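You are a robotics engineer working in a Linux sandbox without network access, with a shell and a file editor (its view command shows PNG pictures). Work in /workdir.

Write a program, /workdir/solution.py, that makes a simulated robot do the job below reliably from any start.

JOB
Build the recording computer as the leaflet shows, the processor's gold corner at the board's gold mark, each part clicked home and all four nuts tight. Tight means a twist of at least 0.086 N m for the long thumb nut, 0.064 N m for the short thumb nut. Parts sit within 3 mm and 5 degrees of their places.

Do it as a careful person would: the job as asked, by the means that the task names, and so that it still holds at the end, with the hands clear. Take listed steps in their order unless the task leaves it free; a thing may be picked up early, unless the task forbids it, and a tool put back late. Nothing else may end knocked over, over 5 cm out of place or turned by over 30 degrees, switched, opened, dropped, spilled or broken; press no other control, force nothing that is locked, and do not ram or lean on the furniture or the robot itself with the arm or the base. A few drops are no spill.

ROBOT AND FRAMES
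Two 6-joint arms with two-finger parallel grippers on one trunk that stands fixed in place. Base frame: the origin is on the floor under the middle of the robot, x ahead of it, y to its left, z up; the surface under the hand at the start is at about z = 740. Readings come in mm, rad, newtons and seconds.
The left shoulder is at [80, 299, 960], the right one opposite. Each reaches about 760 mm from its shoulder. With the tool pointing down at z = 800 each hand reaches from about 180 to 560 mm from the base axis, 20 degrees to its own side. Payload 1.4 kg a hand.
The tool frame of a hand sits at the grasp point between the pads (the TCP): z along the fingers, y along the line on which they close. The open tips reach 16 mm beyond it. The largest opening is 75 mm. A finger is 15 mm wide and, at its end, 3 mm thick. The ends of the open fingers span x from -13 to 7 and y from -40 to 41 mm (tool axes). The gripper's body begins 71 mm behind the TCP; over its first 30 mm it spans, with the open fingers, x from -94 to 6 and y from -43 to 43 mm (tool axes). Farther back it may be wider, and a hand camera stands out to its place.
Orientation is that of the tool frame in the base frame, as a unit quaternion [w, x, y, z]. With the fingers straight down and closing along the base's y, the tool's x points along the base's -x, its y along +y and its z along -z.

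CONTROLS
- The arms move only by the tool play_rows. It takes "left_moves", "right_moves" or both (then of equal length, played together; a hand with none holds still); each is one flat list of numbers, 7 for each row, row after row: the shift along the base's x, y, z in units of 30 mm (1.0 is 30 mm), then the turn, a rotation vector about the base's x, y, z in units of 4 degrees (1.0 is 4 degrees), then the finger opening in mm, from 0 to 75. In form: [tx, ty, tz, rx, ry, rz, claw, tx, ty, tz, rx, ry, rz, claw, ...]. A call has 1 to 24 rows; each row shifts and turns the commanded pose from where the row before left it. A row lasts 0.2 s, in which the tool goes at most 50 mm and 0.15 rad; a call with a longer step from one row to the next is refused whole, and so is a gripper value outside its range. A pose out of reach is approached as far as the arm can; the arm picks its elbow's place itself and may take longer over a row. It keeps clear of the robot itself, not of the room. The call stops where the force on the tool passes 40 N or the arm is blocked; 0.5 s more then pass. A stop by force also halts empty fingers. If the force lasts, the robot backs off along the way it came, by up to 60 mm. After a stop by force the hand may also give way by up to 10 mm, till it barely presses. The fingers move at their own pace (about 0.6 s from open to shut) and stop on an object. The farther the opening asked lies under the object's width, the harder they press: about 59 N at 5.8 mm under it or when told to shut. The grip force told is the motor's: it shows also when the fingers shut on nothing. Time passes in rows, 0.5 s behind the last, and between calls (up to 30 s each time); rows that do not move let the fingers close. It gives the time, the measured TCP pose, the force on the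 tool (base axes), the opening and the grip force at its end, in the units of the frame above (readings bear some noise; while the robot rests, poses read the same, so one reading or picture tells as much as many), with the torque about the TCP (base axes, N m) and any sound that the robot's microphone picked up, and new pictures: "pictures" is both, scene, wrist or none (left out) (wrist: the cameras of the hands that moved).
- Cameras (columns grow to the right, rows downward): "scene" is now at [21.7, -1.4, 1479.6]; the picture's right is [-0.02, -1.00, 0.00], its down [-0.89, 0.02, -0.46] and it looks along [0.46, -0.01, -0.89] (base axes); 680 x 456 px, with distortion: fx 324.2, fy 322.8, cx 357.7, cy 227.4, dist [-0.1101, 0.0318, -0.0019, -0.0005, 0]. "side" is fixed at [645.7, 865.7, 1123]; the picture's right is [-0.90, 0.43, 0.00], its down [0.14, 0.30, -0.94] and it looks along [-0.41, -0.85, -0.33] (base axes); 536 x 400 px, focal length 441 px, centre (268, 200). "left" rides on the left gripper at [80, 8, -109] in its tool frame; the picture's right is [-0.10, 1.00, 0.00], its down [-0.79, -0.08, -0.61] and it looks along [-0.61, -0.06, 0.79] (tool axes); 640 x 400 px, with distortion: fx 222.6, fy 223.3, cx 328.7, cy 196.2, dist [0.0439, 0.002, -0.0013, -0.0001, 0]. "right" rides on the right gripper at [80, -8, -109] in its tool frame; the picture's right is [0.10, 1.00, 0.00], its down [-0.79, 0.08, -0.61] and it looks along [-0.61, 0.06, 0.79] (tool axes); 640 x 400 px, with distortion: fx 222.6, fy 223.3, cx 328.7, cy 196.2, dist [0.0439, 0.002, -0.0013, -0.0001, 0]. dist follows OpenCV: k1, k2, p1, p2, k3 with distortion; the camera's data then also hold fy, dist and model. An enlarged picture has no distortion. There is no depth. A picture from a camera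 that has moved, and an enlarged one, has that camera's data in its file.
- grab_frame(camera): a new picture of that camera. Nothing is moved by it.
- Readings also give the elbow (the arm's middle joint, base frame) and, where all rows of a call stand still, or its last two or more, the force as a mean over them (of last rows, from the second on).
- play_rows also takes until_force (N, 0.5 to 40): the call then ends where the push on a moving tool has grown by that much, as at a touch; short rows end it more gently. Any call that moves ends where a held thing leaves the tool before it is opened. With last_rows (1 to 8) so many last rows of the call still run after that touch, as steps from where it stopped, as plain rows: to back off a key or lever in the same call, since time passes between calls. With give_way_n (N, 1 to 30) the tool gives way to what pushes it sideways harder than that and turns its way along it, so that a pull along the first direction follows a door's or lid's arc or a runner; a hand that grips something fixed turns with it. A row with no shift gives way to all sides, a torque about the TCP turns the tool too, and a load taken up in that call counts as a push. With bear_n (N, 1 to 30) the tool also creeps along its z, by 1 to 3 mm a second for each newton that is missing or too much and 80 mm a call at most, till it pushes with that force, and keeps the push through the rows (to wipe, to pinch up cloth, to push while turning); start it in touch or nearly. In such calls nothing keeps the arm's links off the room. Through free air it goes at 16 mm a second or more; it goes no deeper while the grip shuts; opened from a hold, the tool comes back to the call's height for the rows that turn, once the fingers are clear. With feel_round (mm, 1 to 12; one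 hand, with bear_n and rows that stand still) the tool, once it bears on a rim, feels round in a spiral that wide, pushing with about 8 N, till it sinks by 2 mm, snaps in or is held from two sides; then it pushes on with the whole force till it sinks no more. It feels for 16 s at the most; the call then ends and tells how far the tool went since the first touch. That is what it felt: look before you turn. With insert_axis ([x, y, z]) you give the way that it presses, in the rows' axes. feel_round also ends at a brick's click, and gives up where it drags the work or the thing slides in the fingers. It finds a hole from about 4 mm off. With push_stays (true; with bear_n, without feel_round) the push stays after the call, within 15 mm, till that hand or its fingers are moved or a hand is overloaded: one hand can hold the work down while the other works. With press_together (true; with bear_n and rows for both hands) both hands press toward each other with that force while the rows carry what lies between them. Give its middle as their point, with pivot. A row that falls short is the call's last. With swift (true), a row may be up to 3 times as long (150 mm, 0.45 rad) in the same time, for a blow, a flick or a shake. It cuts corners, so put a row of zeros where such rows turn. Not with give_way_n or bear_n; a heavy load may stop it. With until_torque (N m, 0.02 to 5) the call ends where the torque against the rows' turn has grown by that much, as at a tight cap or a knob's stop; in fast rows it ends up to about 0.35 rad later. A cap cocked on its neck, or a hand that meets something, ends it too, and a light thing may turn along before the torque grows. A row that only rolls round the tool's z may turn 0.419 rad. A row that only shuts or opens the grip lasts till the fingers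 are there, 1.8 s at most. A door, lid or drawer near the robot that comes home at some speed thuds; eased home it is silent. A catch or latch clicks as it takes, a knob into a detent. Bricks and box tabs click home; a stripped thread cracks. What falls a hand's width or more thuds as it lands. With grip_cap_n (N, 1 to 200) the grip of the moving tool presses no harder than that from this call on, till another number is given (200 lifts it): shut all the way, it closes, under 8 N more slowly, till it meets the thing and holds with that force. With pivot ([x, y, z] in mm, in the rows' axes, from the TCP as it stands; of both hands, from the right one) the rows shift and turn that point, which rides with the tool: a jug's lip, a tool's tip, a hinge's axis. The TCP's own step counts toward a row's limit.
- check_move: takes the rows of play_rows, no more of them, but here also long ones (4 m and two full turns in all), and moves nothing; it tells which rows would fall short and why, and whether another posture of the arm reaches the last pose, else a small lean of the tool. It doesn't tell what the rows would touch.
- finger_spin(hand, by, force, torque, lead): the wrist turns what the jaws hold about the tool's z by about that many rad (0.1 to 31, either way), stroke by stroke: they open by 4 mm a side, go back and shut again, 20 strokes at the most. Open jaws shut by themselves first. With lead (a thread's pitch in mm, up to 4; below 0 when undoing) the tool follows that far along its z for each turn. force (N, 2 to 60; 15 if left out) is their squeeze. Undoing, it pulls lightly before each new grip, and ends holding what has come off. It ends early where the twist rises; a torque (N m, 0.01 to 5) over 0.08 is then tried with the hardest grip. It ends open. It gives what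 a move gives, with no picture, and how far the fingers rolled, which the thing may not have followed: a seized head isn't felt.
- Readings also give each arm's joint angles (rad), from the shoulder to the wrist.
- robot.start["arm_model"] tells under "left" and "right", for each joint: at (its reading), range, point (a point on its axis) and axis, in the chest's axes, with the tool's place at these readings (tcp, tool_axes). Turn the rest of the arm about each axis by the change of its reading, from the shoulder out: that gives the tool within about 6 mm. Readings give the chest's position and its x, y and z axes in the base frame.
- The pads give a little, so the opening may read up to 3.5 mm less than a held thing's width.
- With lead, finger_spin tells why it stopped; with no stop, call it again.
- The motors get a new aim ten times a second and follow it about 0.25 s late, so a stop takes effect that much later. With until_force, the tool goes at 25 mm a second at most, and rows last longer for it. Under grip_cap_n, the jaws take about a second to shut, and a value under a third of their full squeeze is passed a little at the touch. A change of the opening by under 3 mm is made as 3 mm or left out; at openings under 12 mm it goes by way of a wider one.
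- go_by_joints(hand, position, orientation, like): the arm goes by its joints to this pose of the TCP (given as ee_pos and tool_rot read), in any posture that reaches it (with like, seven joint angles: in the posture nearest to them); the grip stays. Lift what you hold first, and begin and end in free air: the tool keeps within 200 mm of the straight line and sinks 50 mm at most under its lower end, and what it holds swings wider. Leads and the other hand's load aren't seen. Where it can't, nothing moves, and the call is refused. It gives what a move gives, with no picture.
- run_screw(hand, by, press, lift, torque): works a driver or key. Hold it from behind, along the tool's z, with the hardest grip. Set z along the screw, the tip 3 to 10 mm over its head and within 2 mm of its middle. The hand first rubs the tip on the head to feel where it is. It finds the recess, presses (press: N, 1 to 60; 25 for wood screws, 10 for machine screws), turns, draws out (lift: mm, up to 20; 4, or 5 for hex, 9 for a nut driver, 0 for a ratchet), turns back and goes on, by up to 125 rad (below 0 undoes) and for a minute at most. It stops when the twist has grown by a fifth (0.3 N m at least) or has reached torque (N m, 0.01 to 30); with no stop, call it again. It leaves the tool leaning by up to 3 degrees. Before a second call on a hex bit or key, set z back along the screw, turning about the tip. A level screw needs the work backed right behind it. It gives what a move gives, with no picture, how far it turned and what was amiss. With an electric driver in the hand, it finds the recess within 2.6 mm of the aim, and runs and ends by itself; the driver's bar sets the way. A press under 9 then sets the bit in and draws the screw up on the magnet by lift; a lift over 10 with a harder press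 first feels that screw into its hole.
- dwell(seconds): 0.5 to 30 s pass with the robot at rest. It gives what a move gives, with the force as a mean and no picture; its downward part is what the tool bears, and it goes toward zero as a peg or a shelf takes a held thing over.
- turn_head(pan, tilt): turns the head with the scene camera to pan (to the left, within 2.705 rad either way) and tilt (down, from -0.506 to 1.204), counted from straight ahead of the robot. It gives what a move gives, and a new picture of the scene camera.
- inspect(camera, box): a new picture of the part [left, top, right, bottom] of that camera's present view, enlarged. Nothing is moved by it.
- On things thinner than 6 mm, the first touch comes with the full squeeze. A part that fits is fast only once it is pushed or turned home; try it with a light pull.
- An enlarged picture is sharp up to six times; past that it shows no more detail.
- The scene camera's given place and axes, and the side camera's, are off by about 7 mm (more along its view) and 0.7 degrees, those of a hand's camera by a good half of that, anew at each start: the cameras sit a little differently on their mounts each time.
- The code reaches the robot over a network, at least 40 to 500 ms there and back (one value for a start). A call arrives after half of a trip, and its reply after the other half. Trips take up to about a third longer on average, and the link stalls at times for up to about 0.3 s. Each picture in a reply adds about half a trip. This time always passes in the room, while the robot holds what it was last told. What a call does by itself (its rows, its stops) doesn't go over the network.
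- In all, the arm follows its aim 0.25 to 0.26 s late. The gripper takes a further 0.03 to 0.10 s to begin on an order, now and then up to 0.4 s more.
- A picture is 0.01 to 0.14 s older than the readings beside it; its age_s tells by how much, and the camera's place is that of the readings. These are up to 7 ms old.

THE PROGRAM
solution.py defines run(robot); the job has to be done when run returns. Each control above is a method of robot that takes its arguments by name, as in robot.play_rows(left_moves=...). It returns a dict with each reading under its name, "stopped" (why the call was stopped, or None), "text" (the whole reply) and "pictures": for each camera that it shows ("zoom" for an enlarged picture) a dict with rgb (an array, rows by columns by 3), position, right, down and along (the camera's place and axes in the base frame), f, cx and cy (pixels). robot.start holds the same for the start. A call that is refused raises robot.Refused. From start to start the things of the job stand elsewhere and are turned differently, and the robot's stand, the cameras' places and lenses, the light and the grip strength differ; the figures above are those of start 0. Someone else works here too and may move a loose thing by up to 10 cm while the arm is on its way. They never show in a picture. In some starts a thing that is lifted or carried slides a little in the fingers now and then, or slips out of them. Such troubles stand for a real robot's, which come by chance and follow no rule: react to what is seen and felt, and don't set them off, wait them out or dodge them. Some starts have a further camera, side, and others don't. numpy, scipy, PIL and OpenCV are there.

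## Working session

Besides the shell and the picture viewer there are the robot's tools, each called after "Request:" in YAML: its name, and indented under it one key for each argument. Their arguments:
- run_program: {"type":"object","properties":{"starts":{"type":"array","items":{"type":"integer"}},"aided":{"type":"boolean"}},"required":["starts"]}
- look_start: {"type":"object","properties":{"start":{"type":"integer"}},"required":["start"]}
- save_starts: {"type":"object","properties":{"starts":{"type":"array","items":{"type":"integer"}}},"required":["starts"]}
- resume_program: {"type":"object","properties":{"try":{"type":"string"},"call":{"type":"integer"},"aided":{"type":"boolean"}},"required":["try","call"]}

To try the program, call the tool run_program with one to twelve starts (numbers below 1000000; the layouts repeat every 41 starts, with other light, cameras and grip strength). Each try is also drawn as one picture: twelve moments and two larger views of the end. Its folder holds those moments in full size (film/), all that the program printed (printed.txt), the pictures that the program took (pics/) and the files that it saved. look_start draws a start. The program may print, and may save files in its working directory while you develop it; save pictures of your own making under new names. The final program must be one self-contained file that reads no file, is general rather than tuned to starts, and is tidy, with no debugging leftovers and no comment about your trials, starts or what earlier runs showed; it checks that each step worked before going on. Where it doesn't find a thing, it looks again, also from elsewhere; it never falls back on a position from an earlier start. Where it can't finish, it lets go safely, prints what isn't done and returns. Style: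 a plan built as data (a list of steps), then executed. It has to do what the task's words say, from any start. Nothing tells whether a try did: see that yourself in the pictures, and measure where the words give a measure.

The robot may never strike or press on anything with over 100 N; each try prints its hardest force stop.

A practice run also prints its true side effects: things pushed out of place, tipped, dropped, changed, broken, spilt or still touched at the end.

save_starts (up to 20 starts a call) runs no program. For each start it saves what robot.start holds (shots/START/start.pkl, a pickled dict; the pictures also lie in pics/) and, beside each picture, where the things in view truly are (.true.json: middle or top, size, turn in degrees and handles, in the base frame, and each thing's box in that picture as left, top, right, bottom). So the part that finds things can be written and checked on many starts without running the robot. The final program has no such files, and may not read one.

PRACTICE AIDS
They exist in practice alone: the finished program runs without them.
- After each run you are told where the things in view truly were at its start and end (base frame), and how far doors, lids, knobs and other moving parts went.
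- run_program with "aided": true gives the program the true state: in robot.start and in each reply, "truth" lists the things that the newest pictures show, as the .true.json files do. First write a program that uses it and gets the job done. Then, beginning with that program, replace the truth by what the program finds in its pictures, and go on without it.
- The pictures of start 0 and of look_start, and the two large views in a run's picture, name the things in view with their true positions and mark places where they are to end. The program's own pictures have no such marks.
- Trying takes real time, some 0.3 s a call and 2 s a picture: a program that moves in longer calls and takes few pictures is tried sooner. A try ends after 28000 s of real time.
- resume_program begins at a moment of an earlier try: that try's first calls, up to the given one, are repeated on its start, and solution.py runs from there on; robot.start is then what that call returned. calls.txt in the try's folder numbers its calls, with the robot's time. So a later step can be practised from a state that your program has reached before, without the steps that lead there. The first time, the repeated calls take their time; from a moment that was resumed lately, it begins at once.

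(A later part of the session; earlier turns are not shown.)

```bash
cd /workdir && cat src/h_skills.py
```

```text
from g_planning import *

CALIBRATION_VIEWS = [(0.5, 0, (330, 330, 950)), (-0.5, 0.3, (420, 400, 930)), (1.2, 0, (360, 200, 930)), (0.5, 0, (330, 330, 950))]
SEARCH_SPOTS = [(175, y) for y in (-330, -150, -500, 330, 500, 100)] + list(itertools.product((380, 590), (-400, 400, 0)))
AROUND = [(0, 0), (-90, 0), (70, 70), (70, -70)]
OUTER_SEATS = MEMORY_SLOTS + POSTS + BAYS + [(-80, -108)]
EASY = 245, 600     # the span of x in which seats are easily reached
DRAW = 36.0         # mm by which the frame may be drawn from where it stood
PITCH = 0.7         # mm that a nut sinks in a turn
FIRM = (3, 6, 9, 12, 16, 20, 24, 28)        # N with which a part is pushed, stage by stage, till it clicks
GENTLE = FIRM[:3]
ROCKING = [(1, 0), (1, 0), (-1, 0), (-1, 0), (0, 1), (0, 1), (0, -1), (0, -1), (0, 0)]
SQUEEZE = 34.0      # N of the grip that turns a nut; the fingers slip on it at about 0.22 N m
TIGHT = 0.15        # N m at which a nut counts as tight
PECKS = [(r * np.cos(a), r * np.sin(a)) for r, a in zip([0] * 2 + [0.7] * 3 + [1.4] * 3, rad([0, 0, 0, 120, 240, 60, 180, 300]))]


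# ---------------------------------------------------------------- what the hands can do

class Worker:
    """Moves, takes, seats and tightens, and checks each of these."""

    def __init__(self, robot, kinds):
        self.rig = Rig(robot)
        self.bench = Bench(self.rig, kinds)
        self.spoiled = []           # arms and tool poses with which something went wrong in the present step
        self.attempt = None         # the arm and tool pose that are being tried
        self.setbacks = 0           # how often the present step has gone wrong

    # moving

    @staticmethod
    def parking(arm):
        return downward(-0.3 * arm.side, 0.15, (215, -560 * arm.side, 1000))

    def other(self, arm):
        return self.rig.arms[arm is self.rig.arms[0]]

    def check(self, arm):
        """Makes sure that the held thing is still in the hand."""
        if arm.held and not arm.has_hold():
            if arm.width > 0.3 * arm.grasped[2] + 1:
                arm.grasped = arm.hold, 1.0, arm.width
                raise Unseen(f"the {arm.held.kind.name} has turned in the hand")
            thing, arm.held, self.attempt = arm.held, None, None
            self.bench.strike_off(thing)
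            raise Astray(f"the {thing.kind.name} has left the hand")

    def arrive(self, arm, reply, target):
        """Makes sure that a move through free air has arrived; if the arm has only drifted, it goes on from where it is."""
        for last in (False, True):
            self.check(arm)
            if reply["stopped"] in (None, "out of reach") and np.dot(apart(arm.pose, target), (1, 3)) < 18:
                return
            LOG("  drift", ST(target, arm.pose), arm.read("force"), reply["stopped"])
            if last or reply["stopped"] or norm(arm.read("force")) > 14:
                arm.play([arm.reading])
                raise Trouble(f"the {arm.hand} arm did not get there")
            self.rig.call("dwell", seconds=3)
            arm.command, arm.trail = arm.reading, np.zeros(6)
            reply = arm.go(target, 5, until_force=14)

    def move(self, arm, target, pace=8.0, mm=None):
        """A short, straight move; it ends within so many mm if these are given."""
        self.arrive(arm, arm.go(target, pace), target)
        if mm:
            arm.settle(target, mm)

    def travel(self, arm, target, opening=None, alone=True):
        """Goes to a pose on a way clear of all things; the other arm makes room first."""
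        other = self.other(arm)
        if alone and not other.held:
            self.park(other)
        arm.trail, arm.opening = np.zeros(6), arm.opening if opening is None else opening
        way = find_way(arm, target, self.bench.bodies(arm.held) + other.bodies(other.pose))
        LOG(" travel", arm.hand, len(way), target[:3, 3], "tilt %.0f" % np.degrees(np.arccos(np.clip(-target[2, 2], -1, 1))))
        if DROP(arm, [tool_pose(arm.side, q) for q in way]): self.check(arm)  # dev
        self.arrive(arm, arm.play([tool_pose(arm.side, q) for q in way]), target)
        if len(way) > 10 and np.dot(apart(arm.command, arm.reading), (1, 3)) > 5:
            arm.command = arm.reading

    def park(self, arm):
        if apart(arm.pose, self.parking(arm))[0] > 45:
            self.travel(arm, self.parking(arm), alone=False)

    # looking

    def look_round(self, step):
        """Clears the head's view and surveys the table."""
        for arm in self.rig.arms:
            arm.go(self.parking(arm), 36)
        self.bench.survey()

    def calibrate(self, step):
        """Teaches each arm where it truly is."""
        for arm in self.rig.arms:
            for count, (yaw, tilt, (x, y, z)) in enumerate(CALIBRATION_VIEWS):
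                self.travel(arm, downward(yaw * arm.side, tilt, (x, -y * arm.side, z + 20 * self.setbacks)))
                if not count:
                    arm.find_mount()
                self.bench.look(arm)

    def survey(self):
        for arm in self.rig.arms:
            self.park(arm)
        self.bench.survey()

    def view(self, point, *things):
        """Takes a hand's camera to a point, or to the things there. Gives the arm and its picture."""
        found = viewpoint(self.bench, np.array(point, float), *things)
        if found:
            with contextlib.suppress(Trouble):
                self.travel(*found, 75)
                return found[0], self.bench.look(found[0])
        return None, None

    def verify(self):
        """Takes a close look at each part that is in doubt, and forgets it if it is not there. True if all were there."""
        bench, count = self.bench, len(self.bench.things)
        for thing in [thing for thing in bench.loose() if thing.doubtful]:
            arm, picture = self.view(thing.middle, thing)
            if arm:
                bench.verify(arm, picture, thing)
        return len(bench.things) == count

    def search(self, step):
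        """Looks with the hands' cameras for the parts that the head has not surely found."""
        bench = self.bench
        if not self.verify():
            self.survey()
            self.verify()
        spots = [thing.spot[:2] + offset for thing in bench.lost for offset in AROUND] + SEARCH_SPOTS
        for spot in spots:
            picture = bench.missing() and self.view((*spot, TABLE))[1]
            if picture:
                DUMP("search", picture, bench.things, bench.lost)  # dev
                bench.things += Finder(picture, bench.bodies(), bench.ghosts).parts(bench.missing(), 0.55)
                bench.find_strays(StrayFinder(picture, bench.bodies(), bench.ghosts), 200)
                SHOT(picture, bench.bodies(), "search")
                self.verify()

    def sight(self, arm, thing, mm, others=()):
        """Finds a resting thing precisely with a hand's camera, and gives its pose."""
        picture = self.bench.look(arm)
        if not (self.bench.sight(arm, thing, mm, others) or others and self.bench.sight(arm, thing, mm)):
            found = self.bench.seek(picture, thing)
            trouble = Trouble if found and norm(found.middle - thing.middle) < 15 else Astray
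            raise trouble(f"the {thing.kind.name} is not as it was seen")
        return thing.pose

    # taking and putting

    def take(self, thing, stance, grasp, planner):
        """Takes a thing, from its rest or from the other hand, with the tool at a pose in the thing's frame."""
        arm, giver, pose = stance.arm, self.bench.holder(), thing.pose
        self.attempt = arm, stance.tool
        lift = stance.lift(thing.kind)
        afar = [self.bench.head_view(thing.surround(12))] if thing.rest.mm > 2 and not giver else []
        actual = replace(stance, place=pose, likeness=grasp @ inv(stance.grasp.pose))
        self.travel(arm, stance.away(max(HOVER, lift + 0.4 * HOVER)) @ actual.tool, planner.opening(stance))
        for doubt in (5, 1.5):
            pose = self.bench.sight_held(arm, giver, pose, doubt) if giver else self.sight(arm, thing, doubt, afar)
            actual.place = pose
            if not giver and (apart(actual.tool, stance.tool)[1] > 35 or arm.calibration.room(actual.tool) < 0
                              or np.isinf(planner.tightness(actual, grace=2))):
                raise Trouble(f"the {thing.kind.name} needs another grasp")
            self.move(arm, stance.away(lift) @ actual.tool, 6, 0.7 + doubt / 5)
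        reply = arm.go(actual.tool, 4, until_force=16)
        LOG("  approach", round(lift), arm.opening, reply["stopped"], arm.read("force"), ST(actual.tool, arm.pose))
        if reply["stopped"] and apart(arm.pose, actual.tool)[0] > 4:
            self.move(arm, stance.away(lift) @ actual.tool)
            raise Trouble(f"the fingers met something beside the {thing.kind.name}")
        arm.settle(actual.tool, 0.7)
        arm.grip(0, 12 if stance.lean else 200)
        centred = shift(z=-12) @ inv(grasp)
        arm.hold = shift(z=12) @ nudged(centred, step_to(centred, shift(z=-12) @ inv(arm.pose) @ pose) * (0, 1, 0, 1, 0, 1))
        if stance.lean:
            arm.go(shift(z=16) @ actual.tool, 2)
            LOG("  drawn", np.degrees(stance.lean), arm.width, arm.read("force"), ST(actual.tool, arm.pose))
            arm.grip(0)
        LOG(" grip", arm.hand, arm.width, stance.grasp.width, "F", arm.read("force"), ST(pose @ grasp, arm.pose))
        if not stance.grasp.fits(arm.width):
            self.let_go(arm, planner.opening(stance), stance.away(lift))
            raise Astray(f"the {thing.kind.name} was not caught")
        unsure = giver or stance.lean or thing.rest.mm > 2 or arm.doubt > 1.5
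        arm.held, arm.grasped = thing, (arm.hold, 1.0 if unsure else 0.25, arm.width)
        if giver:
            giver.held = None
            giver.grip(min(giver.width + 12, 75))
            giver.go(giver.pose @ shift(z=-1.5 * HOVER), 8)
            self.park(giver)
        else:
            for way in [stance.away(mm) @ arm.pose for mm in [CLEAR] * bool(stance.slant) + [HOVER]]:
                self.move(arm, way)
        self.check(arm)
        self.bench.check_hold(arm, [arm.close_up(thing.surround(8))])

    def let_go(self, arm, opening, retreat):
        """Opens the fingers and makes a move away."""
        arm.held = None
        arm.grip(opening)
        self.move(arm, retreat @ arm.pose)

    def put_down(self, arm, place):
        """Sets the held thing down on the table, turned as in a pose."""
        thing = arm.held
        place = shift(z=TABLE - apply(place, thing.kind.shape.wire)[:, 2].min()) @ place
        self.attempt = arm, place @ inv(arm.hold)
        self.travel(arm, shift(z=HOVER) @ place @ inv(arm.hold))
        self.bench.look(arm)
        with contextlib.suppress(Unseen):
            self.bench.check_hold(arm, [arm.close_up(thing.surround(8))])
        self.move(arm, shift(z=4) @ place @ inv(arm.hold), 8, 1.0)
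        arm.go(shift(z=-0.5) @ place @ inv(arm.hold), 1.5, until_force=12)
        self.check(arm)
        self.let_go(arm, min(arm.width + 9, 75), shift(z=HOVER))
        thing.eye = thing.middle + Z
        thing.rest = min((rest for rest in thing.kind.rests if rest.height == 0), key=lambda rest: place[2, :3] @ rest.down,
                         default=thing.rest)
        thing.pose = thing.settled()

    def lay_aside(self, arm):
        """Puts the held thing down wherever that can be done."""
        thing = arm.held
        obstacles = self.bench.bodies(thing) + SURROUNDINGS
        for tilt, yaw, spot in itertools.product((0, 0.3, 0.6), (0, 0.8, -0.8), free_spots(self.bench, thing)):
            place = downward(yaw, tilt, (*spot, 0)) @ arm.hold
            place = shift(z=TABLE - apply(place, thing.kind.shape.wire)[:, 2].min()) @ place
            tool = place @ inv(arm.hold)
            if (arm.calibration.room(tool) > 0.1 and clearance(arm.bodies(tool, 75), obstacles, 1) > 0
                    and clearance([(thing.kind.shape, place)], self.bench.bodies(thing), 12) > 10):
                return self.put_down(arm, place)
        raise Trouble(f"there is no room for the {thing.kind.name}")

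    def choose(self, step):
        """The part for a step, its planner and the stances by which it gets to its seat."""
        holder, seat = self.bench.holder(), self.bench.frame.pose @ step.seat
        if holder and holder.held.kind is not step.kind: holder.held = holder.grip(75) and self.bench.strike_off(holder.held); raise Astray("wrong part")  # dev
        if not holder and (not self.bench.loose(step.kind) or any(thing.doubtful for thing in self.bench.loose(step.kind))):
            self.search(step)
        things = [holder.held] if holder else self.bench.loose(step.kind)
        if not things:
            self.bench.ghosts.clear()
            raise Astray(f"no {step.kind.name} is in sight")
        best = np.inf, None
        for least, thing in itertools.product((1.0, -2.0), sorted(things, key=lambda thing: norm(thing.middle - seat[:3, 3]))):
            if best[0] < (2.5 if least > 0 else np.inf):
                break
            planner = Planner(self.bench, thing, seat, step.rise, self.spoiled, least)
            cost, stances = planner.route(holder)
            best = (cost, (thing, planner, stances)) if cost < best[0] else best
        LOG("route %.1f" % best[0], best[1] and [s.arm.hand[0] + "a" * s.in_air + "%.0f" % np.degrees(np.arccos(np.clip(-s.tool[2, 2], -1, 1))) for s in best[1][2]])
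        if best[1]:
            return best[1]
        if holder:
            self.lay_aside(holder)
        else:
            arm, _ = self.view(things[0].middle, things[0])
            if arm:
                self.sight(arm, things[0], 5)
            else:
                self.bench.dismiss(things[0])
        raise Trouble(f"the {step.kind.name} cannot be brought to its place as it lies")

    def fetch(self, step):
        """Gets the part for a step into the hand that will seat it. Gives that arm and the part's pose in the frame."""
        thing, planner, stances = self.choose(step)
        frame, planned = self.bench.frame.pose, thing.pose
        for take, put in zip(stances[::2], stances[1::2]):
            grasp = inv(planned) @ take.square
            if take.arm.held is not thing:
                self.take(thing, take, grasp, planner)
            planned = put.tool @ inv(grasp)
            self.attempt = put.arm, put.tool
            if put is stances[-1]:
                return put.arm, inv(frame) @ planned
            if put.in_air:
                self.travel(put.arm, planned @ inv(put.arm.hold))
            else:
                self.put_down(put.arm, planned)
                thing.pose = planned = put.place
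                thing.rest = min((rest for rest in thing.kind.rests if rest.height == 0), key=lambda rest: planned[2, :3] @ rest.down)

    # seating

    def align(self, arm, seat, rise):
        """Brings the held part just over its seat. Gives the seat's pose as that arm sees it."""
        thing = arm.held
        foot = thing.kind.shape.wire
        self.bench.follow_frame()
        self.travel(arm, shift(z=rise + HOVER) @ self.bench.frame.pose @ seat @ inv(arm.hold))
        for _ in range(5):
            pictures, frame = self.bench.views(arm, np.vstack([thing.surround(6), thing.surround(2, self.bench.frame.pose @ seat)]))
            self.bench.check_hold(arm, pictures)
            target = shift(z=rise + 3) @ frame @ seat
            miss = norm((apply(thing.pose, foot) - apply(target, foot)) * (1, 1, 0.4), axis=1).max()
            LOG("  miss %.2f" % miss, ST(target, thing.pose))
            if arm.calibration.room(target @ inv(arm.hold)) < 0:
                raise Trouble(f"the {thing.kind.name} has turned in the hand")
            if miss > 2.5:
                self.move(arm, target @ inv(arm.hold), 6, 0.8)
            else:
                arm.settle(target @ inv(arm.hold), 0.5)
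                break
        return frame @ seat

    def sink(self, arm, level, step):
        """Lowers the held part towards a level of the tool, at first only just past the rim; True if it got down."""
        rim = step.rise - step.thread
        last = (min(rim - 2, 4), 9 if rim < 8 else max(3.5, rim - 10)) if step.clicks else (-1.5, min(0.4 * rim, 3.5) + 1.5)
        for depth, allowed in [(rim - 5.5, 3.2)] * (rim > 8) + [last]:
            if arm.pose[2, 3] - level[2, 3] > depth + 1:
                arm.go(shift(z=depth) @ level, 2, until_force=12)
                self.check(arm)
            LOG(" lower", "h %.1f" % (arm.pose[2, 3] - level[2, 3]), "F", arm.read("force"), arm.read("wrist_torque") * 10, ST(level, arm.pose), self.rig.sounds)
            if arm.pose[2, 3] - level[2, 3] > depth + allowed:
                return False
        return True

    def rock(self, arm, level, pushes):
        """Pushes the held part down with each of the forces and rocks it a little, till it clicks. True if it did."""
        height, sideways = max(arm.pose[2, 3] - level[2, 3], 0), (level @ arm.hold)[:3, :2]
        flex = 0.95 - 0.75 * level[2, 2] ** 2
        for push in pushes:
            base = shift(z=height - min(push / 6, 2, height)) @ level
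            reply = arm.play([arm.command_for(base, min(push / 2, 4) * sideways @ way - push * Z) for way in ROCKING])
            LOG("  press", push, arm.read("force"), arm.read("wrist_torque") * 10, ST(level, arm.pose), self.rig.sounds, reply["stopped"])
            if reply["stopped"] or "snap" in self.rig.sounds or norm(arm.read("force")) > 32:
                break
            height = np.clip(arm.pose[2, 3] - level[2, 3] + flex * push, min(height, 4), height)
        base = shift(z=0.5) @ level if "snap" in self.rig.sounds else base
        arm.play([arm.command_for(base, -push * share * Z * (not reply["stopped"])) for share in (1, 0.7, 0.4, 0.15, 0)])
        self.check(arm)
        return "snap" in self.rig.sounds

    def on_stud(self, arm, seat):
        """Whether the held nut is round its stud rather than beside it."""
        pictures, frame = self.bench.views(arm, arm.held.surround(10))
        self.bench.check_hold(arm, pictures)
        LOG("  on stud", ST(frame @ seat, arm.held.pose))
        return norm((inv(frame @ seat) @ arm.held.pose)[:2, 3]) < 3.5

    def insert(self, arm, level, step):
        """Brings the held part from just over its seat down to a level of the tool. True if it got home."""
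        self.rig.sounds = ""
        if not self.sink(arm, level, step):
            if self.rock(arm, level, GENTLE):
                return True
            if not self.sink(arm, level, step):
                return False
        if step.thread:
            return self.on_stud(arm, step.seat)
        return self.rock(arm, level, FIRM if step.clicks else GENTLE) or not step.clicks

    def fit(self, step):
        """Fetches a part and seats it, aiming a little aside if it does not go in; a nut is only put on its stud."""
        arm, seat = self.fetch(step)
        thing, rested = arm.held, shift(z=step.thread)
        for x, y in PECKS:
            level = rested @ self.align(arm, shift(x, y) @ seat, step.rise) @ inv(arm.hold)
            if self.insert(arm, level, step):
                break
            self.move(arm, shift(z=step.rise + 12 - arm.pose[2, 3] + level[2, 3]) @ arm.pose, 4)
            arm.grasped = arm.hold, 1.0, arm.grasped[2]
        else:
            raise Trouble(f"the {thing.kind.name} does not go home")
        retreat = shift(z=max(HOVER, lift_for(arm.pose, thing.body)))
        arm.held, thing.seat, thing.pose = None, rested @ seat, self.bench.frame.pose @ rested @ seat
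        self.let_go(arm, min(arm.grasped[2] + 8, 75), retreat)
        self.bench.follow_frame()
        self.confirm(arm, thing, step)

    def confirm(self, arm, thing, step):
        """Checks by eye that a part that has been let go sits in its seat; if not, it counts as loose again."""
        off = self.bench.measure(arm, thing, thing.seat, 1.5, 1.5)
        if off is None and not step.clicks:
            self.bench.strike_off(thing)
            raise Astray(f"the {thing.kind.name} is not in its seat")
        aside, height, lean = (4, 4, 6) if step.clicks else (2, 3 if step.thread else 1.6, 4)
        if off is not None and (norm(off[:2, 3]) > aside or not -4 < off[2, 3] < height or off[2, 2] < np.cos(rad(lean))):
            thing.pose, thing.seat, thing.eye = thing.pose @ off, None, thing.middle + Z
            thing.rest = Rest(-Z, thing.pose[2, 3] - TABLE, 2, 2.5)
            raise Trouble(f"the {thing.kind.name} sits askew")

    def draw(self, step):
        """Draws the frame a little by its heat sink, if some seats lie too near to the trunk or too far from it."""
        bench = self.bench
        bench.follow_frame()
        ahead = apply(bench.frame.pose, [(x, y, 0) for x, y in OUTER_SEATS])[:, 0]
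        wanted = (EASY[0] - ahead.min()) * (ahead.min() < EASY[0] - 12) + (EASY[1] - ahead.max()) * (ahead.max() > EASY[1] + 12)
        wanted = np.clip(bench.frame.pose[0, 3] + wanted, *pm(DRAW, bench.home)) - bench.frame.pose[0, 3]
        loose = [thing.body for thing in bench.things[1:] if thing.seat is None and thing.kind is not BRINK]
        way = next((shift(mm) for mm in wanted * np.linspace(1, 0.3, 8)
                    if abs(mm) > 8 and clearance([(FRAME.shape, shift(mm) @ bench.frame.pose)], loose) > 10), None)
        LOG("draw", ahead.min(), ahead.max(), wanted, way is not None and way[0, 3])
        if way is None or self.setbacks > 1:
            return
        handle = next(thing for thing in bench.things if thing.kind is step.kind)
        planner = Planner(bench, handle, handle.pose, 0, self.spoiled)
        stance = next((s for s in planner.ends("seat", planner.holds) if s.arm.calibration.room(way @ s.tool) > 0.1), None)
        if not stance:
            return
        arm, self.attempt, grasp = stance.arm, (stance.arm, stance.tool), inv(bench.frame.pose) @ stance.tool
        self.travel(arm, shift(z=stance.lift(step.kind) + 0.4 * HOVER) @ stance.tool, planner.opening(stance))
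        tool = bench.views(arm, handle.surround(10))[1] @ grasp
        self.move(arm, tool, 6, 1.0)
        arm.grip(0)
        LOG("  drawn", arm.width, arm.read("force"), ST(tool, arm.pose))
        arm.go(way @ tool, 2)
        for _ in range(5):
            LOG("  drawn", arm.width, arm.read("force"), ST(tool, arm.pose))
            short = (way @ tool - arm.pose)[0, 3] + 6 * np.sign(way[0, 3])
            if short * np.sign(way[0, 3]) < 4 or norm(arm.read("force")) > 30:
                break
            arm.play(between(arm.command, shift(0.6 * short) @ arm.command, 1.5, 1))
        LOG("  drawn", arm.width, arm.read("force"), ST(tool, arm.pose))
        arm.play(between(arm.command, arm.reading, 6, 0.02))
        bench.move_frame(shift((arm.pose - tool)[0, 3]) @ bench.frame.pose)
        self.let_go(arm, 75, shift(z=stance.lift(step.kind) + 0.4 * HOVER))
        self.survey()
        LOG("drawn by", bench.frame.pose[0, 3] - bench.home)

    # screwing

    def stroke(self, arm, poses, axis):
        """Grips a nut at the first of the poses, turns it through them and lets go. True if it resisted."""
        arm.grip(0, SQUEEZE)
        if not 15 < arm.width < 21.5:
            self.let_go(arm, 28, shift(z=HOVER))
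            raise Astray("the nut is not between the fingers")
        reply = arm.follow(poses[1:], until_torque=TIGHT)
        twist = arm.read("wrist_torque")[2] + np.cross(arm.pose[:3, 3] - axis, arm.read("force"))[2] / 1000
        LOG("  stroke %.2f" % twist, "F", arm.read("force"), arm.width, ST(poses[-1], arm.pose), self.rig.sounds, reply["stopped"])
        arm.grip(28)
        return twist > TIGHT or bool(reply["stopped"])

    def wind(self, arm, poses, axis, turns):
        """Turns a nut, stroke by stroke, till it resists twice in a row or for so many turns. Gives them and whether it did."""
        made, resisted = 0.0, 0
        while True:
            resisted = resisted + 1 if self.stroke(arm, poses, axis) else 0
            reached = int(np.argmin([apart(arm.pose, pose)[1] for pose in poses]))
            made += reached * apart(*poses[:2])[1] / 360
            if resisted > 1 or made > turns:
                return made, resisted > 0
            self.arrive(arm, arm.follow(poses[reached::-1]), poses[0])

    def tighten(self, step):
        """Screws a nut down till the fingers slip on it, and checks that it has sunk onto its seat."""
        nut = next((thing for thing in self.bench.things if thing.kind is step.kind and thing.seat is not None
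                    and apart(thing.seat, step.seat)[0] < 12), None)
        if not nut:
            self.fit(step)
            return self.tighten(step)
        self.bench.follow_frame()
        frame, seat = self.bench.frame.pose, step.seat
        found = Planner(self.bench, nut, frame @ seat, 0, self.spoiled).stroke()
        if not found:
            raise Trouble("there is no room to turn the nut")
        (stance, span), height = found, nut.seat[2, 3] - seat[2, 3]
        arm, self.attempt = stance.arm, (stance.arm, stance.tool)
        arc = [inv(frame) @ about((frame @ seat)[:3, 3], turn(Z * -a)) @ stance.tool
               for a in np.linspace(0, span, math.ceil(span / 0.14) + 1)]
        LOG("strokes", arm.hand, round(np.degrees(span)), height)
        for _ in range(3):
            self.travel(arm, shift(z=HOVER) @ frame @ arc[0], 28)
            frame = self.bench.views(arm, nut.surround(15))[1]
            self.move(arm, frame @ arc[0], 6, 1.0)
            arm.trail = np.zeros(6)
            turns, resisted = self.wind(arm, [frame @ tool for tool in arc], (frame @ seat)[:3, 3], max(height, 0) / PITCH + 2)
            self.move(arm, shift(z=HOVER) @ arm.pose)
            self.bench.follow_frame()
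            nut.seat = shift(z=max(height - turns * PITCH, 0) / 2) @ seat
            nut.pose = self.bench.frame.pose @ nut.seat
            off = self.bench.measure(arm, nut, seat, 0.3, (0.2, 0.2, 2.5))
            if off is None:
                self.bench.strike_off(nut)
                raise Astray("the nut has left its stud")
            if off[2, 3] < 1.8 and (resisted or height < 1.8):
                nut.seat = seat
                return
            height, nut.seat = off[2, 3], shift(z=off[2, 3]) @ seat
        raise Trouble("the nut does not get tight")

    # coming back from trouble

    def recover(self, trouble):
        """Brings hands and knowledge into a state from which a step can be tried again."""
        self.spoiled += [self.attempt] if self.attempt else []
        self.attempt, self.setbacks = None, self.setbacks + 1
        for arm in self.rig.arms:
            if not arm.held and arm.opening == 0:
                arm.grip(arm.width + 10)
        holder = self.bench.holder()
        if isinstance(trouble, Unseen) and holder:
            thing = holder.held
            self.lay_aside(holder)
            self.bench.strike_off(thing)
        if isinstance(trouble, Astray):
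            self.survey()
```

```bash
cd /workdir && cat src/e_arm.py
```

```text
from d_finding import *


# ---------------------------------------------------------------- kinematics

UPPER_ARM, FOREARM, ELBOW_BEND, WRIST = 264.0, 252.24, 0.2402, 74.0
WRIST_TO_TOOL = np.array([44.0, 0.0, 166.3])
LOWEST = np.array([-2.583, -1.535, 0.035, -1.535, 0.035, -2.059])
HIGHEST = np.array([3.019, 2.059, 3.054, 1.535, 3.106, 2.059])
GIVE = rad([0.14, 0.14, 0.27, 3.7, 3.7, 3.7])       # how far a joint yields to 1 N m
PLAY = rad(0.12)                                    # half the backlash of a joint
TRAIL = np.r_[rad([3] * 3), [20] * 3]               # the most that a command is corrected
HAND_CORNERS = np.array([(x, y, z) for x, half, z in ((0, 40, 14), (0, 44, -30), (8, 44, -70), (-50, 44, -50), (-96, 44, -70),
                                                      (100, 26, -120)) for y in (-half, 0, half)])


def joint_places(side, q):
    """Shoulder, elbow and the two wrist points."""
    angles = np.array([q[1], q[1] + q[2] - ELBOW_BEND, q[1] + q[2] + q[3]])
    lengths = np.array([UPPER_ARM, FOREARM, WRIST])
    out, up = (np.r_[0, np.cumsum(lengths * part(angles))] for part in (np.sin, np.cos))
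    return np.c_[60 + (20 + out) * np.cos(q[0]), side * ((20 + out) * np.sin(q[0]) - 300), 960 + up]


def tool_pose(side, q):
    T = turn(Z * side * q[0]) @ turn(Y * (q[1] + q[2] + q[3])) @ turn(X * side * (q[4] - PI / 2)) @ turn(Z * side * q[5])
    return at(T, joint_places(side, q)[3] + T[:3, :3] @ WRIST_TO_TOOL)


def joints_for(side, T):
    """The joint angles for tool poses; the arm is stretched for those out of reach."""
    x, y, z = np.moveaxis(T[..., :3, 3] - T[..., :3, :3] @ WRIST_TO_TOOL - (60, -300 * side, 960), -1, 0)
    yaw = np.arctan2(y, x)
    c, s = np.cos(yaw)[..., None], np.sin(yaw)[..., None]
    ahead, aside = c * T[..., 0, :3] + s * T[..., 1, :3], c * T[..., 1, :3] - s * T[..., 0, :3]
    pitch = np.arctan2(ahead[..., 2], T[..., 2, 2]) % (2 * PI)
    out, up = np.hypot(x, y) - 20 - WRIST * np.sin(pitch), z - WRIST * np.cos(pitch)
    cosine = (out * out + up * up - UPPER_ARM ** 2 - FOREARM ** 2) / (2 * UPPER_ARM * FOREARM)
    bend = np.arccos(np.clip(cosine, -1, 1))
    lift = np.arctan2(out, up) - np.arctan2(FOREARM * np.sin(bend), UPPER_ARM + FOREARM * np.cos(bend))
    return np.stack([side * yaw, lift, bend + ELBOW_BEND, pitch - lift - bend - ELBOW_BEND,
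                     PI / 2 - side * np.arcsin(np.clip(aside[..., 2], -1, 1)), side * np.arctan2(aside[..., 0], aside[..., 1])], -1)


def room_of(q):
    """How far joint angles are from the limits and the singular poses, even if the arm has to stretch a few mm more."""
    half = (q[..., 2] - ELBOW_BEND) / 2
    stretch = half - np.arccos(np.minimum(np.cos(half) + 0.007, 1))
    return np.min([np.minimum(q - LOWEST, HIGHEST - q).min(-1), HIGHEST[3] - q[..., 3] - stretch,
                   1.2 - abs(q[..., 4] - PI / 2), 1.4 * half - 0.105], axis=0)


def fold(side, q, T):
    """The gap (mm) between the hand and its own upper arm."""
    out = np.stack([np.cos(q[..., :1]), side * np.sin(q[..., :1]), 0 * q[..., :1]], -1)
    along = out * np.sin(q[..., 1, None, None]) + Z * np.cos(q[..., 1, None, None])
    points = HAND_CORNERS @ np.swapaxes(T[..., :3, :3], -1, -2) + T[..., None, :3, 3] - (60, -300 * side, 960) - 20 * out
    return norm(points - along * np.clip((points * along).sum(-1, keepdims=True), -60, UPPER_ARM), axis=-1).min(-1) - 45


def gravity(side, q):
    """The torque (N m) of the arm's own weight at each joint."""
    places, T = joint_places(side, q), tool_pose(side, q)
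    centres = np.vstack([(places[:3] + places[1:]) / 2, places[3], apply(T, (-42, 0, -95))])
    weights = 0.00981 * np.array([1.47, 0.98, 0.47, 0.4, 0.9])
    pitch = np.array([-side * np.sin(q[0]), np.cos(q[0]), 0])
    hinges = [pitch, pitch, pitch, side * np.cross(pitch, unit(places[3] - places[2])), side * T[:3, 2]]
    levers = [weights[k:] @ (centres[k:] - places[min(k, 3)]) for k in range(5)]
    return np.r_[0, (np.cross(levers, -Z) * hinges).sum(1)]


class Calibration:
    """A Kalman filter on how the true pose of a tool differs from the pose that is read.

    Its state holds six values each for the arm's base, the joints' offsets, their sag, the tool,
    and a rest in each joint that is forgotten as the arm moves on.
    """
    MEAN = np.r_[np.zeros(12), rad([0.03, 0.03, 0.08, 0.5, 0.7, 0.5]), np.zeros(12)]
    SPREAD = np.r_[rad([1] * 3), [9] * 3, rad([2.5] * 6), rad([0.01, 0.03, 0.06, 0.3, 0.3, 0.1]),
                   rad([0.5] * 3), [1.5] * 3, rad([0.12] * 6)]

    def __init__(self, side, q):
        self.side = side
        self.q = q
        self.heading = np.zeros(6)
        self.state = self.MEAN.copy()
        self.cover = np.diag(self.SPREAD ** 2)

    def slip(self, q, state, torques=0):
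        """True joint angles less those read, while the joints push on something with these torques."""
        offset, sag, _, rest = state[6:].reshape(4, 6)
        load = gravity(self.side, q) - torques
        lean = np.tanh(load / 0.08)
        return offset + sag * load + PLAY * (lean - (1 - abs(lean)) * self.heading) + rest

    def true_pose(self, state=None, q=None):
        """The true pose of the tool when these joint angles are read."""
        state, q = self.state if state is None else state, self.q if q is None else q
        middle = tool_pose(self.side, q + self.slip(q, state))
        return nudged(np.eye(4), state[:6]) @ middle @ nudged(np.eye(4), state[18:24])

    def bare_joints(self, T):
        return joints_for(self.side, inv(nudged(np.eye(4), self.state[:6])) @ T @ inv(nudged(np.eye(4), self.state[18:24])))

    def joints(self, T, torques=0):
        """The joint angles that are read when the tool truly is at T."""
        q = self.bare_joints(T)
        return q - self.slip(q, self.state, torques)

    def room(self, T):
        """The room that the joints have left when the tool truly is at these poses."""
        bare = self.bare_joints(T)
        read = bare - self.state[6:12] - self.state[12:18] * (0, 8, 5.5, 0, 0, 0)
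        wrist = T[..., :3, 3] - T[..., :3, :3] @ WRIST_TO_TOOL
        room = np.array(np.min([room_of(read), room_of(bare), (wrist[..., 0] - 100) / 400], axis=0))
        bent = (room > 0) & (bare[..., 2] > 2.1)
        room[bent] = np.minimum(room[bent], fold(self.side, bare[bent], T[bent]) / 200)
        return room[()]

    def moved(self, q):
        change, self.q = q - self.q, q
        self.heading = np.clip(self.heading + change / PLAY, -1, 1)
        keep = np.r_[np.ones(24), np.full(6, np.exp(-norm(change) / 0.8 - min(5 * norm(change), 0.02)))]
        self.state *= keep
        self.cover = self.cover * np.outer(keep, keep) + np.diag((1 - keep ** 2) * self.SPREAD ** 2)

    def slopes(self, state, mount):
        here = self.true_pose(state) @ mount
        steps = np.diag(1e-3 * self.SPREAD)
        return np.array([step_to(here, self.true_pose(state + step) @ mount) for step in steps]).T / steps.diagonal()

    def doubt(self, mount):
        """How many mm a point of the hand may be from where it is taken to be."""
        J = self.slopes(self.state, mount)[3:]
        return float(np.sqrt(np.trace(J @ self.cover @ J.T)))

    def observe(self, mount, seen, cover):
        """Takes in where a point of the hand was seen; False if that is too unlikely."""
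        state = self.state
        for _ in range(2):
            J = self.slopes(state, mount)
            miss = step_to(self.true_pose(state) @ mount, seen) + J @ (state - self.state)
            total = J @ self.cover @ J.T + cover
            gain = np.linalg.solve(total, J @ self.cover).T
            state = self.state + gain @ miss
        if miss @ np.linalg.solve(total, miss) > 150:
            return False
        self.state, self.cover = state, self.cover - gain @ total @ gain.T
        return True


# ---------------------------------------------------------------- an arm

def between(A, B, mm, angle):
    """Poses on the straight way from A to B, in steps no longer than given."""
    step = step_to(A, B)
    count = max(1, math.ceil(norm(step[3:]) / mm), math.ceil(norm(step[:3]) / angle))
    return [nudged(A, step * k / count) for k in range(1, count + 1)]


class Arm:
    """One arm, moved and read in true poses."""

    def __init__(self, rig, hand):
        self.rig = rig
        self.hand = hand
        self.side = HANDS[hand]
        self.command = self.reading
        self.trail = np.zeros(6)
        self.opening = 75.0
        self.lens = rig.lenses[hand]
        self.mount = inv(self.reading) @ self.lens.pose
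        self.calibration = Calibration(self.side, joints_for(self.side, self.reading))
        self.held = None
        self.hold = None            # the held thing's pose in the tool's frame
        self.grasped = None         # the hold as it was taken, by how many degrees that may be off, and the opening then

    def read(self, name):
        return np.array(self.rig.readings[f"{self.hand}_{name}"], float)

    @property
    def reading(self):
        return at(turn(Rotation.from_quat(np.roll(self.read("tool_rot"), -1)).as_rotvec()), self.read("ee_pos"))

    @property
    def width(self):
        return float(self.read("grip_width"))

    @property
    def pose(self):
        return self.calibration.true_pose()

    @property
    def doubt(self):
        return self.calibration.doubt(self.mount @ shift(z=250))

    def bodies(self, T, opening=None):
        """The hand, the wrist and the forearm with the tool at a pose."""
        opening = max(self.opening, self.width) if opening is None else opening
        q = self.calibration.bare_joints(T)
        _, elbow, wrist, _ = joint_places(self.side, q)
        link = T @ shift(*-WRIST_TO_TOOL) @ turn(Z * -self.side * q[5]) @ turn(X * self.side * (PI / 2 - q[4]))
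        return hand_bodies(T, opening) + [(WRIST_SHAPE, link), (FOREARM_SHAPE, at(swing(Z, elbow - wrist), wrist))]

    def screens(self):
        """All of the arm as it stands."""
        shoulder, elbow, _, _ = joint_places(self.side, self.calibration.q)
        return self.bodies(self.pose, self.width) + [(UPPER_ARM_SHAPE, at(swing(Z, elbow - shoulder), shoulder))]

    def trunk_gap(self, T):
        """The gap between the hand and the trunk as the robot itself reckons it, from its readings."""
        return clearance(hand_bodies(tool_pose(self.side, self.calibration.joints(T)), 75), [(TRUNK, np.eye(4))], 30)

    def update(self):
        self.calibration.moved(joints_for(self.side, self.reading))
        if self.held:
            self.held.pose = self.pose @ self.hold

    def play(self, commands, opening=None, **options):
        """Plays one row for each commanded pose. Gives the last reply."""
        self.opening = self.opening if opening is None else float(np.clip(opening, 0, 75))
        commands = [T for A, B in zip([self.command] + commands, commands) for T in between(A, B, 48, 0.147)]
        for first in range(0, len(commands), 24):
            path = [self.command] + commands[first:first + 24]
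            steps = [step_to(A, B) for A, B in zip(path, path[1:])]
            rows = [float(v) for step in steps for v in (*step[3:] / 30, *step[:3] / rad(4), self.opening)]
            reply = self.rig.call("play_rows", **{self.hand + "_moves": rows}, **options)
            self.command = path[-1]
            short = re.search(r"out of reach.*?row (\d+):.*?short by ([\d.]+) mm", reply["text"])
            if short and not reply["stopped"]:
                row = int(short[1])
                self.command = nudged(path[row], -steps[row - 1] * min(float(short[2]) / (norm(steps[row - 1][3:]) + 0.1), 1))
                reply = {**reply, "stopped": "out of reach"}
            elif "lies on the row" in reply["text"]:
                path = [T for A, B in zip(path, path[1:]) for T in between(A, B, 0.3, 0.005)]
                self.command = min(path, key=lambda T: sum(apart(T, self.reading)))
            elif reply["stopped"]:
                self.command = self.reading
            PLAYED(self, len(steps), reply)  # dev
            if reply["stopped"]:
                break
        return reply

    def command_for(self, T, force=0):
        """The command under which the tool truly is at a pose while the plug of the held part pushes with a force."""
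        torques = 0
        if np.any(force):
            q, plug = self.calibration.bare_joints(T), apply(self.hold, self.held.kind.plug)
            places = np.array([apply(tool_pose(self.side, q + step), plug) for step in 1e-3 * np.eye(7, 6)])
            torques = (places[:6] - places[6]) @ force
        return nudged(tool_pose(self.side, self.calibration.joints(T, torques) + GIVE * torques), self.trail)

    def follow(self, poses, opening=None, **options):
        """Goes through true poses, a row for each."""
        return self.play([self.command_for(T) for T in poses], opening, **options)

    def go(self, T, pace=12.0, opening=None, **options):
        """Goes straight to a pose at so many mm a row."""
        return self.follow(between(self.pose, T, pace, pace / 250), opening, **options)

    def settle(self, T, mm):
        """Corrects the command until the tool rests within about so many mm of a pose."""
        for count in range(9):
            miss = step_to(self.pose, T)
            if max(norm(miss[3:] * (1, 1, 0.6)), 70 * norm(miss[:3])) < mm + 0.05 * count:
                break
            self.trail = np.clip(self.trail + np.clip(0.6 * miss, -TRAIL / 5, TRAIL / 5), -TRAIL, TRAIL)
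            if self.follow([T])["stopped"] or norm(self.read("force")) > 22:
                self.trail = np.zeros(6)
                break

    def grip(self, opening, force=200):
        return self.play([self.command], opening, grip_cap_n=force)

    def has_hold(self):
        """Whether the held thing is still between the pads."""
        return abs(self.width - self.grasped[2]) < max(1.5, 0.1 * self.grasped[2]) and self.width > 0.2 * self.grasped[2]

    def picture(self, box, tool=None):
        """An enlarged picture by the hand's camera, with the tool at its own pose unless one is given."""
        shot, tool = self.rig.inspect(self.hand, box), self.pose if tool is None else tool
        return Picture(shot["rgb"], shot["f"], (shot["cx"], shot["cy"]), tool @ self.mount, finger_bodies(tool, self.width))

    def close_up(self, points, tool=None):
        tool = self.pose if tool is None else tool
        return self.picture(self.lens.box(apply(inv(tool @ self.mount), points), 4), tool)

    def find_mount(self):
        """Finds the camera's place on the hand from the outline of the fingers."""
        views = []
        for opening in (40, 75):
            self.grip(opening)
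            picture = self.picture(self.lens.box(apply(inv(self.mount), [(0, -52, 0), (0, 52, 0)]), 0))
            picture.pose, picture.screens = self.mount, []
            views.append((finger_outline(self.width), picture))
        tries = []
        for x, y in itertools.product((-8, -4, 0, 4, 8), (-6, -2, 2, 6)):
            T, total = shift(x, y), 0.0
            for reaches, (shape, picture) in zip(((3, 1.5), (1.5,), (1.5,)), views + views[:1]):
                T, share, _ = fit(shape, T, [picture], [], spread(0.4, 5), reaches, np.eye(4))
                total += share
            tries.append((total, T))
        total, T = max(tries, key=lambda entry: entry[0])
        prior, guess = spread(0.25, 5), np.eye(4)
        for shape, picture in views:
            T, share, prior = fit(shape, T, [picture], [], prior, (0.8, 0.5), guess)
            guess = T
        self.mount = inv(T) @ self.mount
        return share


class Lens:
    """Where points fall in the plain view of a camera."""

    def __init__(self, shot):
        self.pose = camera_pose(shot)
        self.size = np.array(shot["rgb"].shape[1::-1])
        self.matrix = np.array([[shot["f"], 0, shot["cx"]], [0, shot.get("fy", shot["f"]), shot["cy"]], [0, 0, 1]])
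        self.dist = np.array(shot.get("dist", np.zeros(5)), float)

    def pixels(self, points):
        """Pixels of points that are given in the camera's own frame."""
        points = np.array(points, float)
        points[:, 2] = np.maximum(points[:, 2], norm(points[:, :2], axis=1) / 1.8 + 1)
        return cv2.projectPoints(points, np.zeros(3), np.zeros(3), self.matrix, self.dist)[0][:, 0]

    def box(self, points, margin):
        """The smallest box, shaped like the whole view, that shows these points."""
        pixels = np.clip(self.pixels(points), 0, self.size)
        half = self.size * np.clip(((np.ptp(pixels, axis=0) + 2 * margin) / self.size).max(), 1 / 6, 1) / 2
        middle = np.clip((pixels.min(0) + pixels.max(0)) / 2, half, self.size - half)
        return [int(round(v)) for v in np.r_[middle - half, middle + half]]


class Rig:
    """The robot's controls, its newest readings and its two arms."""

    def __init__(self, robot):
        self.robot = robot
        self.readings = {key: value for key, value in robot.start.items() if key != "pictures"}
        self.lenses = {name: Lens(shot) for name, shot in robot.start["pictures"].items()}
        self.arms = [Arm(self, hand) for hand in HANDS]
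        self.sounds = ""

    def ask(self, control, **arguments):
        try:
            reply = getattr(self.robot, control)(**arguments)
        except self.robot.Refused as refusal:
            raise Trouble(f"{control} was refused: {refusal}") from refusal
        self.sounds += "".join(line for line in reply["text"].splitlines() if line.startswith("heard"))
        return reply

    def call(self, control, **arguments):
        reply = self.ask(control, **arguments)
        self.readings.update({key: value for key, value in reply.items() if key != "pictures"})
        for arm in self.arms:
            arm.update()
        return reply

    def inspect(self, camera, box):
        return self.ask("inspect", camera=camera, box=box)["pictures"]["zoom"]
```

```bash
cd /workdir && for s in 64 73; do echo "== $s"; grep -n -E "=====|TROUBLE|FAILED|route" runs/041_start$s/log.txt | cut -c1-170 | head -44; done; cat dev/t_r.py
```

```text
== 64
1:===== survey the table @1/1 cpu1
4:===== calibrate the hands @33/48 cpu36
22:===== find the hidden parts @59/90 cpu42
38:===== seat the processor @78/193 cpu96
39:route 2.4 ['r30', 'r30'] @78/193 cpu103
71:===== seat the heat sink @135/272 cpu111
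72:route 0.2 ['r15', 'r15'] @135/272 cpu116
100:===== screw on long nut 2 @185/348 cpu126
101:route 0.6 ['r15', 'r15'] @185/348 cpu135
154:===== screw on long nut 1 @331/654 cpu150
155:route inf @331/654 cpu160
160:TROUBLE Trouble the long nut cannot be brought to its place as it lies @336/673 cpu162
161:route inf @336/673 cpu173
166:TROUBLE Trouble the long nut cannot be brought to its place as it lies @340/687 cpu181
167:route inf @340/687 cpu193
172:TROUBLE Trouble the long nut cannot be brought to its place as it lies @344/709 cpu194
173:route inf @344/709 cpu205
178:TROUBLE Trouble the long nut cannot be brought to its place as it lies @348/723 cpu207
179:FAILED screw on long nut 1 @348/723 cpu207
181:===== bring the frame into easy reach @351/734 cpu207
196:===== click in the fan @398/792 cpu221
197:route 0.9 ['r30', 'r30'] @398/792 cpu228
226:===== click in memory stick 4 @446/864 cpu236
227:route 1.7 ['l4', 'l0'] @446/864 cpu246
255:===== click in memory stick 2 @498/944 cpu255
256:route 2.1 ['l4', 'l0'] @498/944 cpu266
284:===== click in memory stick 1 @539/1008 cpu275
285:route 1.2 ['l5', 'l0'] @539/1008 cpu287
331:===== click in memory stick 3 @602/1115 cpu301
332:route 1.3 ['l15', 'l15'] @602/1115 cpu313
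360:===== click in the chip cooler @641/1186 cpu323
361:route 0.0 ['r0', 'r0'] @641/1186 cpu329
391:===== click in the graphics card @683/1255 cpu337
392:route 0.0 ['l0', 'l0'] @683/1255 cpu341
426:===== click in the sound card @734/1339 cpu356
427:route 6.5 ['l41', 'la72', 'ra48', 'r0'] @734/1339 cpu367
464:===== screw on short nut 1 @802/1462 cpu381
465:route 0.0 ['r0', 'r0'] @802/1462 cpu401
557:===== screw on short nut 2 @980/1797 cpu429
558:route 0.0 ['r0', 'r0'] @980/1797 cpu451
626:===== click in drive 2 @1117/2098 cpu476
627:route 7.9 ['r60', 'ra22', 'la50', 'l15'] @1117/2098 cpu520
665:===== click in drive 1 @1180/2234 cpu531
666:route 7.2 ['r60', 'ra26', 'la39', 'l0'] @1180/2234 cpu546
== 73
1:===== survey the table @1/1 cpu1
4:===== calibrate the hands @31/51 cpu72
22:===== find the hidden parts @57/95 cpu78
79:===== seat the processor @139/516 cpu406
80:route 1.7 ['r15', 'r15'] @139/516 cpu412
108:===== seat the heat sink @182/593 cpu422
109:route 0.2 ['r15', 'r15'] @182/593 cpu428
137:===== screw on long nut 2 @219/661 cpu436
138:route 0.0 ['l0', 'l0'] @219/661 cpu443
196:===== screw on long nut 1 @372/993 cpu459
197:route 0.9 ['l15', 'l15'] @372/993 cpu466
205:TROUBLE Astray the long nut is not as it was seen @378/1016 cpu491
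220:route 15.9 ['l17', 'la47', 'ra69', 'r30'] @413/1107 cpu594
224:TROUBLE Trouble the left arm did not get there @417/1157 cpu594
225:route 17.8 ['l31', 'la47', 'ra69', 'r30'] @417/1157 cpu614
228:TROUBLE Trouble the left arm did not get there @419/1182 cpu615
229:route 18.1 ['l30', 'l7', 'l37', 'l45'] @419/1182 cpu633
232:TROUBLE Trouble the left arm did not get there @421/1207 cpu633
233:FAILED screw on long nut 1 @421/1207 cpu633
235:===== bring the frame into easy reach @424/1218 cpu634
238:===== click in the fan @426/1220 cpu634
239:route 0.2 ['l15', 'l15'] @426/1220 cpu642
267:===== click in memory stick 4 @473/1299 cpu651
268:route 1.7 ['l3', 'l0'] @473/1299 cpu663
392:===== click in memory stick 2 @653/1596 cpu689
393:route 2.1 ['l15', 'l15'] @653/1596 cpu700
459:===== click in memory stick 1 @767/1778 cpu716
460:route 1.7 ['l3', 'l0'] @767/1778 cpu726
488:===== click in memory stick 3 @819/1860 cpu735
489:route 1.7 ['l1', 'l0'] @819/1860 cpu743
537:===== click in the chip cooler @884/1971 cpu756
538:route 0.0 ['l0', 'l0'] @884/1971 cpu761
567:===== click in the graphics card @936/2053 cpu771
568:route 5.4 ['l21', 'la45', 'ra45', 'r15'] @936/2053 cpu778
605:===== click in the sound card @1003/2173 cpu791
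606:route inf @1003/2173 cpu796
612:TROUBLE Trouble the sound card cannot be brought to its place as it lies @1009/2192 cpu798
613:route inf @1009/2192 cpu802
618:TROUBLE Trouble the sound card cannot be brought to its place as it lies @1013/2200 cpu804
619:route inf @1013/2200 cpu809
624:TROUBLE Trouble the sound card cannot be brought to its place as it lies @1017/2208 cpu810
625:route inf @1017/2208 cpu815
630:TROUBLE Trouble the sound card cannot be brought to its place as it lies @1021/2216 cpu816
631:FAILED click in the sound card @1021/2216 cpu816
"""t_r.py RUN START CALL [DX] [kind:N] : route for the step at a checkpoint; env AT=x,y,z,rest puts the first loose part of the kind there"""
from ck import *
from t_plan import desc,tilt
import g_planning
def setup(run,s,c,dx=0,name=None):
    w,step=ck(run,int(s),int(c)); b=w.bench
    b.things=[t for t in b.things if t is b.frame or t.seat is not None or t.kind is BRINK or t.kind is LEAFLET or clearance([t.body],[(FRAME_BULK,b.frame.pose)],0)>-5 or t in [a.held for a in w.rig.arms]]
    if dx: b.move_frame(shift(float(dx))@b.frame.pose)
    if name: step=next(p for p in PLAN if name in p.name)
    if 'AT' in os.environ:
        x,y,r,yaw=eval(os.environ['AT']); b.things=[t for t in b.things if t.kind is not step.kind or t.seat is not None]
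        b.things.append(Thing(step.kind,shift(x,y)@step.kind.resting(step.kind.rests[r],rad(yaw)),step.kind.rests[r]))
    return w,step
def why(p,where,n=10):
    b=p.bench; kind=p.kind; names={id(x.kind.shape):x.kind.name for x in b.things}; names[id(TRUNK)]='trunk'; names[id(TABLE_TOP)]='table'; rows=[]
    for hold in p.holds:
        c=p.costs(hold,where)[0]
        for k in np.flatnonzero(np.isfinite(c)):
            s=Stance(*hold,p.places[where][0],kind.likenesses[k],slant=.8*(where=='start')); B=s.arm.bodies(s.tool,opening_for(s.grasp,3))
            g=min((clearance([m],[o],12),['f','f','palm','wrist','fore'][i],names[id(o[0])]) for i,m in enumerate(B) for o in p.obstacles)
            rows.append((-min(g[0],s.trunk_gap(42)),s.arm.hand[0],tilt(s),'yaw %.0f'%np.degrees(np.arctan2(-s.tool[0,1],s.tool[1,1])),'room %.2f'%s.arm.calibration.room(s.tool),'top %.2f'%s.arm.calibration.room(s.away(42)@s.tool),'gap %.1f %s-%s'%g,'trunk %.0f'%s.trunk_gap(42),apply(s.grasp.pose,[.7,0,12]).round(),'c%.1f t%.1f b%.1f'%(c[k],p.tightness(s),p.blindness(s))))
    for r in sorted(rows,key=lambda r:r[0])[:n]: print('  ',*r[1:])
    print(len(rows))
if __name__=='__main__':
    w,step=setup(*sys.argv[1:]); b=w.bench
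    for t in [t for t in b.things if t.kind is step.kind and t.seat is None]:
      for least in (1,-2):
        t0=time.time(); p=Planner(b,t,b.frame.pose@step.seat,step.rise,least=least); cost,r=p.route()
        print(t.middle,'least',least,desc(r),'%.1f'%cost,r and [round(s.cost,1) for s in r],len(p.ends('start',p.holds)),len(p.ends('seat',p.holds)),'%.0fs'%(time.time()-t0))
        if least==1 and 'WHY' in os.environ: why(p,os.environ['WHY'],int(os.environ.get('NW',10)))
        if r: break
```

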